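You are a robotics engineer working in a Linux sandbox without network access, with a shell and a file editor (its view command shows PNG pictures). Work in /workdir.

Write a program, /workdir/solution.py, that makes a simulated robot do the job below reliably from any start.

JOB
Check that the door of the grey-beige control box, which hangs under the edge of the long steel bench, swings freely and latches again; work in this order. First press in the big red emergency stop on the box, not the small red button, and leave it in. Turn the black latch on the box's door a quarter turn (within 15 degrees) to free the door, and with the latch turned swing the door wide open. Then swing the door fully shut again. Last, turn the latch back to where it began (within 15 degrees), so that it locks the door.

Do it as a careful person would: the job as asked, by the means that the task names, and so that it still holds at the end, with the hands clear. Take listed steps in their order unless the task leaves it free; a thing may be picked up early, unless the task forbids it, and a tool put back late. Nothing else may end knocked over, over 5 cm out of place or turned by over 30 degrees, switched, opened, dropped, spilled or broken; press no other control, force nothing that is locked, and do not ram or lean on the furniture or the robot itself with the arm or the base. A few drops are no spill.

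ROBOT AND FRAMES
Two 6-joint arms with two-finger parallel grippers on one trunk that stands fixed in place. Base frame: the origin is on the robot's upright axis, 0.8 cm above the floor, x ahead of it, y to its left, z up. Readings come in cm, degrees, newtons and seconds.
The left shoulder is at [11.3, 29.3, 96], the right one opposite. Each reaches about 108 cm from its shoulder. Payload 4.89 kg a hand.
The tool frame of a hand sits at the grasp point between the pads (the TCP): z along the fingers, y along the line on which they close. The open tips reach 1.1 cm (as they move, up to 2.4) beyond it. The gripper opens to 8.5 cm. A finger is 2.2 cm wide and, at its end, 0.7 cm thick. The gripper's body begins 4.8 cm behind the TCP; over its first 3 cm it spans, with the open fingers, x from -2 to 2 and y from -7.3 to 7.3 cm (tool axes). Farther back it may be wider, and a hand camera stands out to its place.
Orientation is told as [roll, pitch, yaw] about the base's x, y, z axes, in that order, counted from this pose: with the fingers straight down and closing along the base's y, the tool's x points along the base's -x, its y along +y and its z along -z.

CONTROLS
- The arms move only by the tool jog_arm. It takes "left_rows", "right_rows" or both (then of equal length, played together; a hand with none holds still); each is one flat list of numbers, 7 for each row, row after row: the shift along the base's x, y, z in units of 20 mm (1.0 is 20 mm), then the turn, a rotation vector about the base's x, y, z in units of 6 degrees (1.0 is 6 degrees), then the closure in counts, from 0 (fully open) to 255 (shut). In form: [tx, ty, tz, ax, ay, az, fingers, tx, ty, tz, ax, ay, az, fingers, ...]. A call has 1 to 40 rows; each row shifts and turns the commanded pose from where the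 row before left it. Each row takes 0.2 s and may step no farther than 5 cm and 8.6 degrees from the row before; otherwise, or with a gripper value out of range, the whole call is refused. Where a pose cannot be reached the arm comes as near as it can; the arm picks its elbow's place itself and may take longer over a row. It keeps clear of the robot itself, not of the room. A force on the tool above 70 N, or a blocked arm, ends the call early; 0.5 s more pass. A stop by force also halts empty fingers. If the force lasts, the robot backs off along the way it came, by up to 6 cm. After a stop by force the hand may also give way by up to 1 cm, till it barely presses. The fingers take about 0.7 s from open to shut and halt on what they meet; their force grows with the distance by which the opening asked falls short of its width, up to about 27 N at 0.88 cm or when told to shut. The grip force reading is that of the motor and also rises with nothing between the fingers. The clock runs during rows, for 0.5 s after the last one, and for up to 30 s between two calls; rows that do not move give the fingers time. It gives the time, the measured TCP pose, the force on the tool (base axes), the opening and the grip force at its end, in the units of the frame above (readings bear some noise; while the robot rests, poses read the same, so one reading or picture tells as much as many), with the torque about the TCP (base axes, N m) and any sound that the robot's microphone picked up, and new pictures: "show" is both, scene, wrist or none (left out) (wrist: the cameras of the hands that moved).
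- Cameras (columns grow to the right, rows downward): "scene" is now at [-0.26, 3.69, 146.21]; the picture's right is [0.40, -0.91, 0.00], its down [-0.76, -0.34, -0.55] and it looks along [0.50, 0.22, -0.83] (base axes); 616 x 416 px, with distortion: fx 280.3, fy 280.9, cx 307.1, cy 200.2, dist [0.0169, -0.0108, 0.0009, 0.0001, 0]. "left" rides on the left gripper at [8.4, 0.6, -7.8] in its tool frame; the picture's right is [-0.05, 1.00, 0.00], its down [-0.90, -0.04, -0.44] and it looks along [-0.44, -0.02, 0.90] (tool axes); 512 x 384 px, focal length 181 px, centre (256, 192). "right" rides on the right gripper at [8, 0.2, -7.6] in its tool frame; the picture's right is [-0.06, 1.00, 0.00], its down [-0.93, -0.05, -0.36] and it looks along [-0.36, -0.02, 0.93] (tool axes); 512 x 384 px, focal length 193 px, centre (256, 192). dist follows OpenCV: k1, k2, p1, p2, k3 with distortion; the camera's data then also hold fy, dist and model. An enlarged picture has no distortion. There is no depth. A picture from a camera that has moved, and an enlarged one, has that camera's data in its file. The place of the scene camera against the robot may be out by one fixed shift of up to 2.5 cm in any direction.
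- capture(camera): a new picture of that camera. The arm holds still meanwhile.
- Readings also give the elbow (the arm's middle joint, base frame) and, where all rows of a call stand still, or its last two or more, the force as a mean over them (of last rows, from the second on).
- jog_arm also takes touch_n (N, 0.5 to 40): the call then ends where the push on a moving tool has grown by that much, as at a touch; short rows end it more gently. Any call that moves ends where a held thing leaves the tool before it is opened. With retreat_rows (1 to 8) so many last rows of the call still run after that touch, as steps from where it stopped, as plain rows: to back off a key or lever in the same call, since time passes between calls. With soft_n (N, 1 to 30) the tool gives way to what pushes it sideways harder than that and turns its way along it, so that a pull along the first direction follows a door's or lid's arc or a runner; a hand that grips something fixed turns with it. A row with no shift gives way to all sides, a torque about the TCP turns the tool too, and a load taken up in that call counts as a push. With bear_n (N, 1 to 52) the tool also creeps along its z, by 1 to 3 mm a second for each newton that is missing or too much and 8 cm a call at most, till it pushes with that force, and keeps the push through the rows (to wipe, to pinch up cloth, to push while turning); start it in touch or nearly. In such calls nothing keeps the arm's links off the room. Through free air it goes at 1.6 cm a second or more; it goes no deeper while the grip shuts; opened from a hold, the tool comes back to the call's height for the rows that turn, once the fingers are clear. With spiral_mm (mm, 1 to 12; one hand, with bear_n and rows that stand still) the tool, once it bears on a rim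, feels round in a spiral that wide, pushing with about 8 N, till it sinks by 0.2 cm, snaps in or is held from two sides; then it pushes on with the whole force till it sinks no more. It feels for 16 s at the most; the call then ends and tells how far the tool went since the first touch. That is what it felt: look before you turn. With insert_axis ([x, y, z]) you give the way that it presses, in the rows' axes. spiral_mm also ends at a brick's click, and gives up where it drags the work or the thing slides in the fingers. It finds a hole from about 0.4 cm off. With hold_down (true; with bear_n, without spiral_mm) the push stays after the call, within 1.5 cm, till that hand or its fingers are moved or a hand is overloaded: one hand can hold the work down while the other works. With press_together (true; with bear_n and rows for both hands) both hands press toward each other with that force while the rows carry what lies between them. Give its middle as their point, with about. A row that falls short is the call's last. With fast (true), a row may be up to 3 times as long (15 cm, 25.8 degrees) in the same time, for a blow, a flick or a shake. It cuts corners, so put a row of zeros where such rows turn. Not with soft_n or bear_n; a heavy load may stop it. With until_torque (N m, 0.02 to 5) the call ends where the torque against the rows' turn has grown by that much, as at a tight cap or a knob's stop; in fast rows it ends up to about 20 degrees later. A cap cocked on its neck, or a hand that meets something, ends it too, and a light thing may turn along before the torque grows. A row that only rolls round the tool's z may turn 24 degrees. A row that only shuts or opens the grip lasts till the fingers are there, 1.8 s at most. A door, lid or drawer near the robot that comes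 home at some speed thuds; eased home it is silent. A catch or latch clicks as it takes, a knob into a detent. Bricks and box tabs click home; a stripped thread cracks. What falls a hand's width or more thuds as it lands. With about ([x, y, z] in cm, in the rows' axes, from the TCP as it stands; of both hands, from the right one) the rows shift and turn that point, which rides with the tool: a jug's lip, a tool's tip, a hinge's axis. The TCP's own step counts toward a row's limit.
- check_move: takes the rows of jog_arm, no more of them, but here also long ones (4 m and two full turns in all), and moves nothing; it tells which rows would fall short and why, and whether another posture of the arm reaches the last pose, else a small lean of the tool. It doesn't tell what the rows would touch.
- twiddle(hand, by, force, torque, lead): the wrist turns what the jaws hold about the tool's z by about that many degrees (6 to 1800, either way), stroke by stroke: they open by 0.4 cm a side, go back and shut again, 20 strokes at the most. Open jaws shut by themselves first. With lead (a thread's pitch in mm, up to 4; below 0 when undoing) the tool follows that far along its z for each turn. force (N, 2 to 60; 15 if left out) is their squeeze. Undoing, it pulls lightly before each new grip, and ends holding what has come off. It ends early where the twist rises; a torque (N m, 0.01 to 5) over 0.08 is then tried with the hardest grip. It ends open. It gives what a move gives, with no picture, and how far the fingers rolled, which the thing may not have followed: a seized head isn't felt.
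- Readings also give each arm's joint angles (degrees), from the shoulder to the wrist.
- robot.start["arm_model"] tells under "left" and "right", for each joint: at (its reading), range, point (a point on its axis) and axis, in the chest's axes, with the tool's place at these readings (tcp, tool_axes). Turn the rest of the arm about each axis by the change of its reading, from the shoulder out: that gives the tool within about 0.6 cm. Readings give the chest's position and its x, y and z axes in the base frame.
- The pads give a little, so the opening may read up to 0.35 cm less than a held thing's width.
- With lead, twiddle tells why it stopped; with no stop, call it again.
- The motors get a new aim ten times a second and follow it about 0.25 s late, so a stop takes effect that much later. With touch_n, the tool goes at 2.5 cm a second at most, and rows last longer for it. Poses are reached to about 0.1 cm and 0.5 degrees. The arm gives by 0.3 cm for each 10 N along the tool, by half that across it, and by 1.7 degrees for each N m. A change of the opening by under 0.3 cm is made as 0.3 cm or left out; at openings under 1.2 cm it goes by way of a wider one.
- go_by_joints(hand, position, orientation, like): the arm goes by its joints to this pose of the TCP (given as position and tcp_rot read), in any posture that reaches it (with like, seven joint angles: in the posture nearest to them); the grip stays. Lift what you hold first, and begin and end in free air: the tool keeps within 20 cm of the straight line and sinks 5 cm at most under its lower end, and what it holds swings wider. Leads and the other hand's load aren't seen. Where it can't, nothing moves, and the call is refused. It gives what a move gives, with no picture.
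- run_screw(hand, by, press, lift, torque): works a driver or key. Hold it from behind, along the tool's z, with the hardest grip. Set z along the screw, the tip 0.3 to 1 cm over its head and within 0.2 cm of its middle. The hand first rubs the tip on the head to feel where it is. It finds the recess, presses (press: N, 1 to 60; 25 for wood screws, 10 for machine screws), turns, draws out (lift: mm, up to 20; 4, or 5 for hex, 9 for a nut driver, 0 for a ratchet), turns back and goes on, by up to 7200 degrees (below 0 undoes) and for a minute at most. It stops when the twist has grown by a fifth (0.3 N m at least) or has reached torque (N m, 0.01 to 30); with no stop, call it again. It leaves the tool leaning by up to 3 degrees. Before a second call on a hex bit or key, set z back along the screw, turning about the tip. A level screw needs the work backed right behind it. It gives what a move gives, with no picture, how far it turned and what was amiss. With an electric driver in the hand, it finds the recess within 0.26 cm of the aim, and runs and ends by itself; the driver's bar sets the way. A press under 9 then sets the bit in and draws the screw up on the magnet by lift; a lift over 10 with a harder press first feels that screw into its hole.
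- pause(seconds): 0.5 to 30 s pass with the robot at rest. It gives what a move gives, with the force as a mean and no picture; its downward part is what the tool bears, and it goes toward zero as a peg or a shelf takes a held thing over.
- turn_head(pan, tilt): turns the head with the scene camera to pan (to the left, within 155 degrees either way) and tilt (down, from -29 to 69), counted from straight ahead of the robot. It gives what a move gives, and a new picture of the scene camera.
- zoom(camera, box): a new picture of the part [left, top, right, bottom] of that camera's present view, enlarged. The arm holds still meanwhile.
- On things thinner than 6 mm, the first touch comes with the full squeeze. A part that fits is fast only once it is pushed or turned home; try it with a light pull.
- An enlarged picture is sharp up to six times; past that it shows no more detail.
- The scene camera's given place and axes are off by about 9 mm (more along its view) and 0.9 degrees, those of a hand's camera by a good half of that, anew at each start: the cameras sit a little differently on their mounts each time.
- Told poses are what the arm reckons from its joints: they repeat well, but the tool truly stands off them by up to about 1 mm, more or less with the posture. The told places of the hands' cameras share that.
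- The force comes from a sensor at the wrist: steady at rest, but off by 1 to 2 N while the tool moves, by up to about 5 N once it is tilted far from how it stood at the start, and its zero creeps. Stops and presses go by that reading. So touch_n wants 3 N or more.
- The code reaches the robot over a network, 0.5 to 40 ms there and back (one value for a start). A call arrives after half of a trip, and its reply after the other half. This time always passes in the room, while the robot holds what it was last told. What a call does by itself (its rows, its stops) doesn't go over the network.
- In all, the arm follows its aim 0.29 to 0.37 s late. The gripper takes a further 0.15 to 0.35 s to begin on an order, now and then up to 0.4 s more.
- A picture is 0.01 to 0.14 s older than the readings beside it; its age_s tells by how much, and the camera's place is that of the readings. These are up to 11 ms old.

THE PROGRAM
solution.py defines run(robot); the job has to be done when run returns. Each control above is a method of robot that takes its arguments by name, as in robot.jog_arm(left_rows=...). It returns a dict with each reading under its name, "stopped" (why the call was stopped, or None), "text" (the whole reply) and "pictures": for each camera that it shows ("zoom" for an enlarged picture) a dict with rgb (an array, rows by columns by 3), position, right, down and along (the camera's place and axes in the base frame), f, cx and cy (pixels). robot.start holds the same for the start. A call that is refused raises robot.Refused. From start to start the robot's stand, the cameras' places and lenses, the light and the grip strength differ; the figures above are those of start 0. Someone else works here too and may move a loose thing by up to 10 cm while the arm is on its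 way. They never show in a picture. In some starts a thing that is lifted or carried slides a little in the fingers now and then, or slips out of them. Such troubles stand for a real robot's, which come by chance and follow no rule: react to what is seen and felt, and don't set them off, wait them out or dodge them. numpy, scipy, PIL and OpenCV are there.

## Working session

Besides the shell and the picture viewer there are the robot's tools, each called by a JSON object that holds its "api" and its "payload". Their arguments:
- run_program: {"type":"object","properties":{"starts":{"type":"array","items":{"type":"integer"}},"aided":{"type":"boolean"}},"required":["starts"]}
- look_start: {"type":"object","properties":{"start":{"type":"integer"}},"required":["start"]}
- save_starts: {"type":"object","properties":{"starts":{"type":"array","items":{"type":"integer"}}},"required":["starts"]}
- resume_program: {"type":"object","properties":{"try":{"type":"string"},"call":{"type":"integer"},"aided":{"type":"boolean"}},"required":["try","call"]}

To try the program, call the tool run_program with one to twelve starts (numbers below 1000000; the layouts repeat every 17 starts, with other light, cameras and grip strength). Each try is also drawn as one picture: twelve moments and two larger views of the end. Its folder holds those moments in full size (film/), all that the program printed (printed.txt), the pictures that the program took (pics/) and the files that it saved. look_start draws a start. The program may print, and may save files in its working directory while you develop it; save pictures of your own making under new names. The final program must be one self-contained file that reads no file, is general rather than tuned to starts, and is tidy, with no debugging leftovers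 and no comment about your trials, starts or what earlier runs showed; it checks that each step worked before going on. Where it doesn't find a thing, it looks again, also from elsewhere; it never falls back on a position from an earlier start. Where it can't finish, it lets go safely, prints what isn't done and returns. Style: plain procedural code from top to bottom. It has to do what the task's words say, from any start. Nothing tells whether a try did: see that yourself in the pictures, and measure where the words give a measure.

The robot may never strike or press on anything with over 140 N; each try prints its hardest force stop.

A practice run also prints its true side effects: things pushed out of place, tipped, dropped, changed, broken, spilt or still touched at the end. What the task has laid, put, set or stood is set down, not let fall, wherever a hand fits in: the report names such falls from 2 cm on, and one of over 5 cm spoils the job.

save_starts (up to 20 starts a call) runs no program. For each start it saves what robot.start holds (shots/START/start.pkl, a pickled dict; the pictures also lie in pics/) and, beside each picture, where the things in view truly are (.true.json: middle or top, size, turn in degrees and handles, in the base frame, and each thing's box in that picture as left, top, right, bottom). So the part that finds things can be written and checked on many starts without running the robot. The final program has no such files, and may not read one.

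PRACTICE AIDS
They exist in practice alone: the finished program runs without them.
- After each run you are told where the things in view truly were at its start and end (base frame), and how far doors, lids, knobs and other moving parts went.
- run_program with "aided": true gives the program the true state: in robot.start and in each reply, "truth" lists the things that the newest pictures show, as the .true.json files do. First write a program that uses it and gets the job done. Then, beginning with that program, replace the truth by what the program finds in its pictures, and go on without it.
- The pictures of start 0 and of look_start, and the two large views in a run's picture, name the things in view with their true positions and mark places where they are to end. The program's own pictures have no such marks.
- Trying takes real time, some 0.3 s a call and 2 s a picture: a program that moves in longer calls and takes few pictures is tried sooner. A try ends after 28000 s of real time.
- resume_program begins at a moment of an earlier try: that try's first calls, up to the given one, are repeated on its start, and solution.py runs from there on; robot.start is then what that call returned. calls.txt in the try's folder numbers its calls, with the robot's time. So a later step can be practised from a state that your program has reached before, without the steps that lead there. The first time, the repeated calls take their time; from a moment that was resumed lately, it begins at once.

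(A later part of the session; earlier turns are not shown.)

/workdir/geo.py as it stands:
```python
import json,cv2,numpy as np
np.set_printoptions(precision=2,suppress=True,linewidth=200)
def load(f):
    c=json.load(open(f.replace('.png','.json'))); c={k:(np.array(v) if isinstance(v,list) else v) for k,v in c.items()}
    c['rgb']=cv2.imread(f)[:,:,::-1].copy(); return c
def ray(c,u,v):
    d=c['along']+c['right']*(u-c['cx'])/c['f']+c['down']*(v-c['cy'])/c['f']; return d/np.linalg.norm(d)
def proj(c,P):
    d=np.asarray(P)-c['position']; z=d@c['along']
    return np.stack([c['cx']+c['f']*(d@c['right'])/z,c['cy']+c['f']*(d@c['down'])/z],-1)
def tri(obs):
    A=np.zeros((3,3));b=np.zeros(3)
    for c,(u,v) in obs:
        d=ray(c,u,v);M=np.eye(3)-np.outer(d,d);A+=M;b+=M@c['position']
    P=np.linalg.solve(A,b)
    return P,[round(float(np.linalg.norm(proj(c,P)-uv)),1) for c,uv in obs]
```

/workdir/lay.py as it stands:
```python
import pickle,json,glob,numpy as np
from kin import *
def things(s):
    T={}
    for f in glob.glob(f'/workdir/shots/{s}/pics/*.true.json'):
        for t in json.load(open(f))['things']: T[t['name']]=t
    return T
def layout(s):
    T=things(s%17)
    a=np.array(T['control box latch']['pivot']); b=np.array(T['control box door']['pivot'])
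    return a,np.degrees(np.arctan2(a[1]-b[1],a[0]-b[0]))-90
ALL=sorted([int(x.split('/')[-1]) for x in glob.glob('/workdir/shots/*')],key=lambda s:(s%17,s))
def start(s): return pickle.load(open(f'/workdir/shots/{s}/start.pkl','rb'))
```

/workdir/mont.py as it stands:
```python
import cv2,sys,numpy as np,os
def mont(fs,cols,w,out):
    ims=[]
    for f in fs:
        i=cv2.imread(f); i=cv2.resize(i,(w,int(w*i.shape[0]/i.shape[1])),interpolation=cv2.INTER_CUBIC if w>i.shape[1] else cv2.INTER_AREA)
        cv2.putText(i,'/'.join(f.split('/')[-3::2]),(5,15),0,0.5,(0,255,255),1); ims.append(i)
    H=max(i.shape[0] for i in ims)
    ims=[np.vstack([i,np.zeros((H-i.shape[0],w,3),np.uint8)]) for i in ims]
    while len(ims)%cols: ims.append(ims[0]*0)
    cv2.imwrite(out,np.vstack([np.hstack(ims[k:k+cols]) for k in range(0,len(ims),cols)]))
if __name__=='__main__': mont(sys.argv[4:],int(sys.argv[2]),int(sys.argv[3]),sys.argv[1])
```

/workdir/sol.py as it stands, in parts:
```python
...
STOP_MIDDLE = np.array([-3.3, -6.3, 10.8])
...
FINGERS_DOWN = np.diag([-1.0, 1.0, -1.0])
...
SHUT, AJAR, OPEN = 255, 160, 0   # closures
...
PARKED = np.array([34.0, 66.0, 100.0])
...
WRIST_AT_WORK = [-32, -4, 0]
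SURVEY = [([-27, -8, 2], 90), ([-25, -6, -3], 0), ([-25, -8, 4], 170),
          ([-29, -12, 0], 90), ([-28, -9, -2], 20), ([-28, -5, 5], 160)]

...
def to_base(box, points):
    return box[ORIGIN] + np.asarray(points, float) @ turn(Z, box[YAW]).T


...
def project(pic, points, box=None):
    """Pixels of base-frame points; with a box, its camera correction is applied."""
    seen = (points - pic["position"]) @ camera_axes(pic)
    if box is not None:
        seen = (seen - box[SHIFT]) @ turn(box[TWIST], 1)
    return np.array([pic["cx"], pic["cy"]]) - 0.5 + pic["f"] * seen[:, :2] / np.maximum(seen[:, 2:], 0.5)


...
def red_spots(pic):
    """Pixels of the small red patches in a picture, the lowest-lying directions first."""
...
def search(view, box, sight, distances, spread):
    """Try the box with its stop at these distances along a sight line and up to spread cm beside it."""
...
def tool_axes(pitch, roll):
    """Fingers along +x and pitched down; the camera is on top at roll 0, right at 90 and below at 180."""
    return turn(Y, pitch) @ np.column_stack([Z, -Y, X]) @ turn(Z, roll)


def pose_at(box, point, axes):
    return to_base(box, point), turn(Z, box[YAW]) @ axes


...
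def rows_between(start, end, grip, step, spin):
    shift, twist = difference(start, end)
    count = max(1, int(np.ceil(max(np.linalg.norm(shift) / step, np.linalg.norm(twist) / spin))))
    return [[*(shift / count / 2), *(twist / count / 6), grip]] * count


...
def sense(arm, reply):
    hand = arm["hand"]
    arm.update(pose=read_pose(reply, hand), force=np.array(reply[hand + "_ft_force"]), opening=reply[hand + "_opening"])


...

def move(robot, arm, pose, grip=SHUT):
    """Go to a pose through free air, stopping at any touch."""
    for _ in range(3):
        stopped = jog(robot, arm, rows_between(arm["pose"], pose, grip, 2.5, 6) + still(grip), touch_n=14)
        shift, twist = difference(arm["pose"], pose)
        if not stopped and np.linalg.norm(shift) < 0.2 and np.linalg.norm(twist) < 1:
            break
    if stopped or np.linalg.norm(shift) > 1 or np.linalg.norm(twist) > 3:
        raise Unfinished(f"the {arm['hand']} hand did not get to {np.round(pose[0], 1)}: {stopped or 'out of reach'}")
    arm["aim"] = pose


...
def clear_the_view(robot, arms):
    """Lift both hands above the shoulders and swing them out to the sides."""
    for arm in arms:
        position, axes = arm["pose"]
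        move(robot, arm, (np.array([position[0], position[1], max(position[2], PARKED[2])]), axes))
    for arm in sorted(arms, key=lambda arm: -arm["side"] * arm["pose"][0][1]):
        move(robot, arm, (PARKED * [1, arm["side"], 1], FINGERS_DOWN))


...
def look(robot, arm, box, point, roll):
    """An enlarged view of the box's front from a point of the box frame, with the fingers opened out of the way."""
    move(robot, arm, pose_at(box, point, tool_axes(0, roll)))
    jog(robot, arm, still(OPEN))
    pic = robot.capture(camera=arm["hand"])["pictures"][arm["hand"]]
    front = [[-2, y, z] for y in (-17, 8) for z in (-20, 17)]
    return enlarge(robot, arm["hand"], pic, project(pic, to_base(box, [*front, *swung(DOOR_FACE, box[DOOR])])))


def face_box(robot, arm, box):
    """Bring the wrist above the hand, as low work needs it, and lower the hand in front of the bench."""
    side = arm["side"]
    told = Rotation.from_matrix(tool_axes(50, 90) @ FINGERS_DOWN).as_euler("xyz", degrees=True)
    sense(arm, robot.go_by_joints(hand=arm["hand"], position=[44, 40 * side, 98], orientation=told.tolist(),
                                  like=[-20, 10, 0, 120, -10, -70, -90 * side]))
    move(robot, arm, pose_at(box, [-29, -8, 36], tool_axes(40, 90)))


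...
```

```bash
cd /workdir && cat runs/016_start73120/calls.txt; cat kin.py; cat > probe.py <<'E'

def run(robot):
    arm={"hand":"left","side":1}; sense(arm,robot.start)
    print(robot.start['text'][:900])
    for x in (46.2,48,50):
      for y in (16.4,):
        rows=rows_between(arm['pose'],(np.array([x,y,54.4]),tool_axes(0,90)),SHUT,2.5,6)
        r=robot.check_move(left_rows=[float(v) for q in rows for v in q]); print(x,y,r['text'][:500])
E
cat sol.py probe.py > solution.py
```

```text
1 9.2 s jog_arm
2 17.7 s jog_arm
3 28.8 s jog_arm
4 55.2 s jog_arm
5 56.4 s turn_head
6 56.4 s zoom
7 57.8 s zoom
8 58.9 s zoom
9 60.5 s zoom
10 61.7 s capture
11 61.8 s zoom
12 63.1 s zoom
13 68.3 s go_by_joints
14 79.5 s jog_arm
15 86.8 s jog_arm
16 87.8 s jog_arm
17 88.7 s jog_arm
18 90.4 s jog_arm
19 91.3 s jog_arm
import numpy as np
from scipy.spatial.transform import Rotation as Rot
from scipy.optimize import least_squares
R0=np.diag([-1.,1,-1])
def rot_of(rpy): return Rot.from_euler('xyz',rpy,degrees=True).as_matrix()@R0
def rpy_of(R): return Rot.from_matrix(R@R0).as_euler('xyz',degrees=True)
def rv(axis,deg): return Rot.from_rotvec(np.radians(deg)*np.asarray(axis,float)).as_matrix()
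def fk(m,q,chest=np.array([0,0,96.])):
    R=np.eye(3); t=np.zeros(3); pts=[]; axes=[]
    for i in range(7):
        a=np.array(m['axis'][i]); p=np.array(m['point'][i])
        pts.append(R@p+t+chest); axes.append(R@a)
        Ri=rv(a,q[i]-m['at'][i])
        t=t+R@(p-Ri@p); R=R@Ri
    return R@np.array(m['tcp'])+t+chest, R@np.array(m['tool_axes']).T, np.array(pts), np.array(axes)
def ik(m,p,R,q0):
    q=np.array(q0,float)
    for it in range(60):
        pp,RR,pts,ax=fk(m,q)
        e=np.r_[p-pp,30*Rot.from_matrix(R@RR.T).as_rotvec()]
        if np.linalg.norm(e)<0.01: break
        J=np.vstack([np.cross(ax,pp-pts).T,30*ax.T])
        d=np.degrees(np.linalg.solve(J.T@J+1.0*np.eye(7),J.T@e))
        q+=d*min(1,20/np.abs(d).max())
    return q,np.linalg.norm(e)
def aim(yaw,pitch,roll):
    """tool z along yaw, pitched down by pitch; roll 0: camera above; roll about tool z"""
    B=np.array([[0,0,1.],[0,-1,0],[1,0,0]])
    return rv([0,0,1],yaw)@rv([0,1,0],pitch)@B@rv([0,0,1],roll)
```

{"api": "resume_program", "payload": {"try": "016_start73120", "call": 15}}

```text
start 73120: the program ran to its end; ended at 87 s after 3 calls; force stops 0; side effects: none; picture: runs/017_start73120/film.png
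truly, at the start (base frame, cm): line control box emergency stop middle [70.9, 18.0, 63.7], slid to 0.0 (shut 0.0, open 0.9); control box latch middle [73.2, 24.4, 53.0], turned to 0.0 degrees (shut 0.0, open 90.0); control box door middle [74.6, 20.1, 46.7], turned to 0.0 degrees (shut 0.0, open 100.0); carton blank middle [71.3, -14.7, 81.0], turned -87.0 degrees; carton blank middle [71.3, -15.6, 81.3], turned -87.0 degrees; carton blank middle [71.7, -15.2, 80.8], turned -88.0 degrees; carton blank middle [74.3, 0.4, 81.4], turned -168.0 degrees; carton blank middle [74.3, 0.7, 81.3], turned -171.0 degrees; carton blank middle [74.3, 1.0, 81.1], turned -174.0 degrees; carton blank middle [74.3, 1.3, 80.9], turned -177.0 degrees; card scrap middle [66.7, 56.9, 80.8], turned -28.0 degrees; tape measure middle [74.9, 46.7, 82.5], turned -121.0 degrees; drive shaft middle [68.2, -23.9, 60.7], turned to 0.0 degrees (shut 0.0, open 360.0); carton blank middle [78.3, -31.3, 80.9], turned -168.0 degrees; cardboard pad middle [76.5, 22.4, 80.9], turned 179.0 degrees
truly, at the end (base frame, cm): line control box emergency stop middle [70.9, 18.0, 63.7], slid to 0.0 (shut 0.0, open 0.9); control box latch middle [73.2, 24.4, 53.0], turned to 0.0 degrees (shut 0.0, open 90.0); control box door middle [74.6, 20.1, 46.7], turned to 0.0 degrees (shut 0.0, open 100.0); cardboard pad middle [76.5, 22.4, 80.9], turned 179.0 degrees; carton blank middle [74.3, 1.3, 80.9], turned -177.0 degrees; carton blank middle [74.3, 1.0, 81.1], turned -174.0 degrees; carton blank middle [74.3, 0.7, 81.3], turned -171.0 degrees; carton blank middle [74.3, 0.4, 81.4], turned -168.0 degrees; inner plug middle [64.6, -54.9, 81.7], turned 179.0 degrees; carton blank middle [71.3, -14.7, 81.0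], turned -87.0 degrees; carton blank middle [71.7, -15.2, 80.8], turned -88.0 degrees; carton blank middle [71.3, -15.6, 81.3], turned -87.0 degrees
truly, parts that move: line control box emergency stop slides from 0 (shut) to 9 (open) mm: 0 at the start, 0 to 0 on the way, 0 at the end; control box latch turns from 0 (shut) to 90 (open) degrees: 0 at the start, 0 to 0 on the way, 0 at the end; control box door turns from 0 (shut) to 100 (open) degrees: 0 at the start, 0 to 0 on the way, 0 at the end; drive shaft turns from 0 (shut) to 360 (open) degrees: 0 at the start, 0 to 0 on the way, 0 at the end
clock: 86.8
left_position: [45.13, 16.48, 71.88]
left_tcp_rot: [-69.1, 0.0, 90.4]
left_ft_force: [1.4, -0.6, 0.5]
left_ft_torque: [0.06, 0.13, 0.08]
left_opening: 0.0
left_finger_force: 22.6
left_joint angles: [31.2, 39.9, 0.0, 133.8, 59.6, -119.4, -77.6]
left_elbow: [29.0, 27.3, 128.6]
left hand out of reach, approached as far as the arm can: row 7 (row 7: the arm would meet the robot's body; short by 0.5 cm and 1.0 degrees)
right_position: [33.95, -66.06, 100.03]
right_tcp_rot: [0.1, 0.0, 0.0]
right_ft_force: [0.2, 0.3, 0.3]
right_ft_torque: [-0.05, 0.04, 0.0]
right_opening: 0.0
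right_finger_force: 34.4
right_joint angles: [-62.1, -17.6, 0.0, 125.8, 108.1, 89.9, -62.1]
right_elbow: [0.58, -30.31, 136.5]
left joints allow a turn about the tool's z of: [90.0, -250.0]
chest position: [0.0, 0.01, 95.99]
chest axes: [[1.0, 0.0, 0.0], [0.0, 1.0, 0.0], [0.0, 0.0, 1.0]]
head pan, tilt: [16.9, 
46.2 16.4 left hand would fall short: row 1, 2, 3, 4, 5, 6, 7, 8 (row 1: the arm would meet the robot's body; short by 2.2 cm and 3.0 degrees; another posture of the arm reaches the last pose)
48 16.4 left hand would fall short: row 1, 2, 3, 4, 5, 6, 7, 8 (row 1: the arm would meet the robot's body; short by 2.2 cm and 3.0 degrees; another posture of the arm reaches the last pose)
50 16.4 every row is in reach
```

View /workdir/runs/016_start73120/film.png

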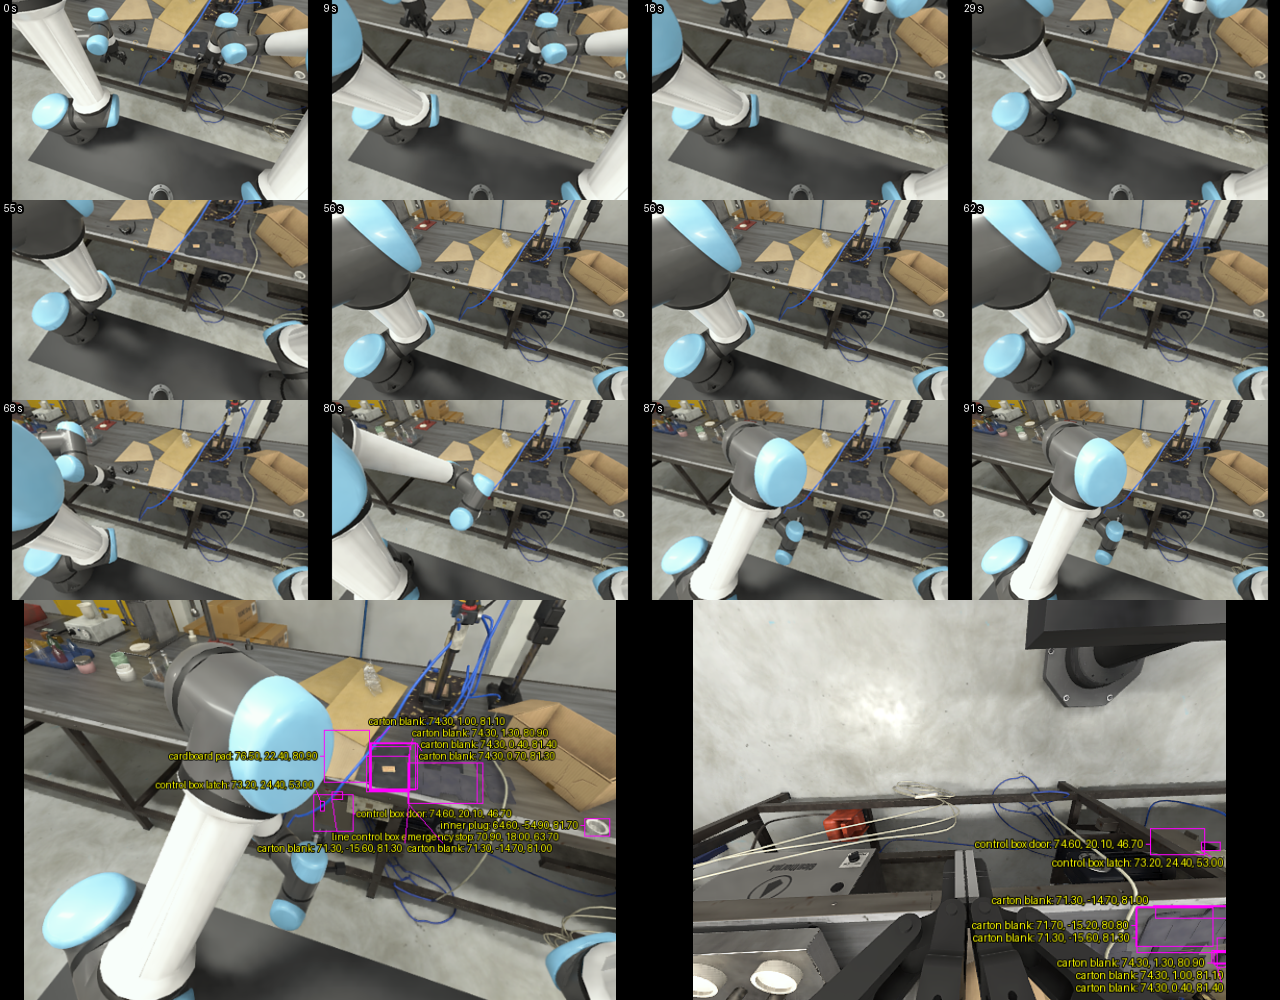

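```bash
cd /workdir && cat > probe.py <<'E'

import re
def run(robot):
    arm={"hand":"left","side":1}; sense(arm,robot.start)
    def limit(y,z,pitch,roll):
        a=(np.array([58.,16,70]),tool_axes(20,90)); b=(np.array([58.,y,z]),tool_axes(pitch,roll))
        rows=rows_between(arm['pose'],a,SHUT,99,999)+rows_between(a,b,SHUT,99,999)+[[-.5,0,0,0,0,0,SHUT]]*26
        t=robot.check_move(left_rows=[float(v) for q in rows for v in q])['text']
        m=re.search(r'row (\d+)',t)
        return 31 if not m else 58-(int(m.group(1))-3)
    for pitch,roll,zs in ((0,90,(49,55,60)),(0,170,(57,)),(-12,100,(60,)),(20,90,(55,62,70)),(45,90,(55,62,70,80,88))):
        for z in zs: print(pitch,roll,z,[limit(y,z,pitch,roll) for y in (-15,-2,8,16,26)])
E
cat sol.py probe.py > solution.py; python3 -c "
from lay import *
for s in range(17): print(s,layout(s)[0],round(layout(s)[1],1),end=' | ')"
```

```text
0 [88.5 25.5 51.5] 0.0 | 1 [83.6 16.1 52.7] -1.4 | 2 [91.3 23.9 52. ] 0.9 | 3 [74.  24.3 52.9] -0.5 | 4 [88.  29.6 51.4] -1.8 | 5 [82.4 18.5 52.6] -6.3 | 6 [ 78.4 -59.3  52. ] -50.8 | 7 [76.2  7.  51.6] -3.2 | 8 [82.8 24.6 52.5] -3.2 | 9 [73.4 33.5 53.2] 6.8 | 10 [78.9 -2.2 53.1] -1.8 | 11 [91.6 35.4 52.9] -5.4 | 12 [84.2  7.5 51.4] -6.3 | 13 [83.2 10.5 52.2] -5.9 | 14 [73.8  1.6 51.4] 3.2 | 15 [81.6  7.6 52.6] -0.9 | 16 [82.6  7.  51.8] -1.4 | 
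```

{"api": "resume_program", "payload": {"try": "016_start73120", "call": 14}}

```text
start 73120: the program ran to its end; ended at 82 s after 65 calls; force stops 0; side effects: none; picture: runs/018_start73120/film.png
truly, at the start (base frame, cm): line control box emergency stop middle [70.9, 18.0, 63.7], slid to 0.0 (shut 0.0, open 0.9); control box latch middle [73.2, 24.4, 53.0], turned to 0.0 degrees (shut 0.0, open 90.0); control box door middle [74.6, 20.1, 46.7], turned to 0.0 degrees (shut 0.0, open 100.0); carton blank middle [71.3, -14.7, 81.0], turned -87.0 degrees; carton blank middle [71.3, -15.6, 81.3], turned -87.0 degrees; carton blank middle [71.7, -15.2, 80.8], turned -88.0 degrees; carton blank middle [74.3, 0.4, 81.4], turned -168.0 degrees; carton blank middle [74.3, 0.7, 81.3], turned -171.0 degrees; carton blank middle [74.3, 1.0, 81.1], turned -174.0 degrees; carton blank middle [74.3, 1.3, 80.9], turned -177.0 degrees; card scrap middle [66.7, 56.9, 80.8], turned -28.0 degrees; tape measure middle [74.9, 46.7, 82.5], turned -121.0 degrees; drive shaft middle [68.2, -23.9, 60.7], turned to 0.0 degrees (shut 0.0, open 360.0); carton blank middle [78.3, -31.3, 80.9], turned -168.0 degrees; cardboard pad middle [76.5, 22.4, 80.9], turned 179.0 degrees
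truly, at the end (base frame, cm): line control box emergency stop middle [70.9, 18.0, 63.7], slid to 0.0 (shut 0.0, open 0.9); control box latch middle [73.2, 24.4, 53.0], turned to 0.0 degrees (shut 0.0, open 90.0); control box door middle [74.6, 20.1, 46.7], turned to 0.0 degrees (shut 0.0, open 100.0); cardboard pad middle [76.5, 22.4, 80.9], turned 179.0 degrees; carton blank middle [74.3, 1.3, 80.9], turned -177.0 degrees; carton blank middle [74.3, 1.0, 81.1], turned -174.0 degrees; carton blank middle [74.3, 0.7, 81.3], turned -171.0 degrees; carton blank middle [74.3, 0.4, 81.4], turned -168.0 degrees; inner plug middle [64.6, -54.9, 81.7], turned 179.0 degrees; carton blank middle [71.3, -14.7, 81.0], turned -87.0 degrees; carton blank middle [71.3, -15.6, 81.3], turned -87.0 degrees; carton blank middle [71.7, -15.2, 80.8], turned -88.0 degrees
truly, parts that move: line control box emergency stop slides from 0 (shut) to 9 (open) mm: 0 at the start, 0 to 0 on the way, 0 at the end; control box latch turns from 0 (shut) to 90 (open) degrees: 0 at the start, 0 to 0 on the way, 0 at the end; control box door turns from 0 (shut) to 100 (open) degrees: 0 at the start, 0 to 0 on the way, 0 at the end; drive shaft turns from 0 (shut) to 360 (open) degrees: 0 at the start, 0 to 0 on the way, 0 at the end
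0 90 49 [35, 39, 37, 31, 31]
0 90 55 [34, 39, 37, 33, 34]
0 90 60 [44, 44, 44, 44, 45]
0 170 57 [34, 39, 37, 34, 39]
-12 100 60 [36, 39, 37, 33, 35]
20 90 55 [40, 40, 40, 40, 40]
20 90 62 [44, 44, 44, 44, 44]
20 90 70 [45, 45, 45, 45, 46]
45 90 55 [40, 40, 40, 40, 40]
45 90 62 [39, 39, 39, 39, 39]
45 90 70 [36, 31, 31, 31, 31]
45 90 80 [38, 31, 31, 31, 34]
45 90 88 [35, 31, 31, 31, 31]
```

```bash
cd /workdir && python3 - <<'E'
s=open('sol.py').read()
s=s.replace('''def move(robot, arm, pose, grip=SHUT):
    """Go to a pose through free air, stopping at any touch."""''','''def move(robot, arm, pose, grip=SHUT, within=1):
    """Go through free air to within so many cm of a pose, stopping at any touch."""''')
s=s.replace("if stopped or np.linalg.norm(shift) > 1 or np.linalg.norm(twist) > 3:","if stopped or np.linalg.norm(shift) > within or np.linalg.norm(twist) > 3 * within:")
s=s.replace("max(position[2], PARKED[2])]), axes))","max(position[2], PARKED[2])]), axes), within=4)")
s=s.replace('''(PARKED * [1, arm["side"], 1], FINGERS_DOWN))''','''(PARKED * [1, arm["side"], 1], FINGERS_DOWN), within=4)''')
s=s.replace("move(robot, arm, pose_at(box, point, tool_axes(0, roll)))","move(robot, arm, pose_at(box, point, tool_axes(0, roll)), within=4)")
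s=s.replace('''    """Bring the wrist above the hand, as low work needs it, and lower the hand in front of the bench."""''','''    """Bring the wrist above the hand, as low work needs it, and lower the hand between the bench and the
    robot's shoulders, tilted so that it fits through."""''')
s=s.replace('''    move(robot, arm, pose_at(box, [-29, -8, 36], tool_axes(40, 90)))
''','''    for point in WAY_DOWN:
        move(robot, arm, pose_at(box, point, tool_axes(45, 90)), within=4)
''')
s=s.replace('''SURVEY = [([-27, -8, 2], 90), ([-25, -6, -3], 0), ([-25, -8, 4], 170),
          ([-29, -12, 0], 90), ([-28, -9, -2], 20), ([-28, -5, 5], 160)]''','''WAY_DOWN = [[-28, -8, 36], [-26, -8, 0]]
SURVEY = [([-27, -8, 0], 90), ([-25, -6, -3], 0), ([-25, -8, 4], 170),
          ([-26, -12, 0], 90), ([-27, -9, -2], 20), ([-26, -5, 3], 160)]''')
open('sol.py','w').write(s)
E
p=runs/014_start5106/pics; python3 mont.py v/m1.png 4 460 $(ls $p/*.png | sed -n 4,13p); python3 - <<'E'
from t1 import *
import os
for d in sorted(glob.glob('runs/009_*')+glob.glob('runs/01[0-6]_*')):
    s=int(d.split('start')[1]); O,yaw=lay.layout(s); b=np.zeros(14); b[:3]=O;b[3]=yaw
    f=sorted(glob.glob(d+'/pics/*scene.png'))[1]; c=geo.load(f)
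    px=project(c,to_base(b,[STOP_MIDDLE]))[0]; sp=red_spots(c)
    D=[np.linalg.norm(q-px) for q in sp]
    print(f'{s}({s%17}):{[i for i,x in enumerate(D) if x<20]}/{len(sp)}',end=' ')
E
```

```text
11(11):[1]/7 23(6):[0, 1]/6 3(3):[0, 1]/7 101(16):[0, 1]/6 103(1):[0, 1]/5 104(2):[0, 1]/5 106(4):[0, 1]/8 107(5):[0, 1]/3 109(7):[0, 1]/6 110(8):[0, 1]/6 111(9):[0, 1]/9 112(10):[0, 1]/8 114(12):[0, 1]/7 115(13):[0, 1]/6 116(14):[0, 1]/3 0(0):[0, 1]/6 14(14):[0]/3 16(16):[0, 1]/6 9(9):[0, 1]/5 14(14):[0]/3 16(16):[0, 1]/6 20(3):[0]/5 7(7):[0, 1]/5 14(14):[0]/3 23(6):[0]/5 5100(0):[0, 1]/9 5101(1):[0, 1]/8 5102(2):[0, 1]/5 5103(3):[0]/6 5104(4):[0, 1]/6 5105(5):[0, 1]/6 5106(6):[0]/5 5107(7):[0, 1]/6 5108(8):[0, 1]/6 73109(9):[0, 1]/12 73110(10):[0, 1]/6 73111(11):[1]/6 73112(12):[0, 1]/5 73113(13):[0, 1]/7 73114(14):[0]/5 73115(15):[0, 1]/6 73116(16):[0, 1]/5 73117(0):[0, 1]/6 73118(1):[0, 1]/7 73119(2):[0, 1]/6 73120(3):[0, 1]/4 73121(4):[0, 1]/6 73122(5):[0, 1]/5 73123(6):[0, 1]/9 73124(7):[0]/6 
```

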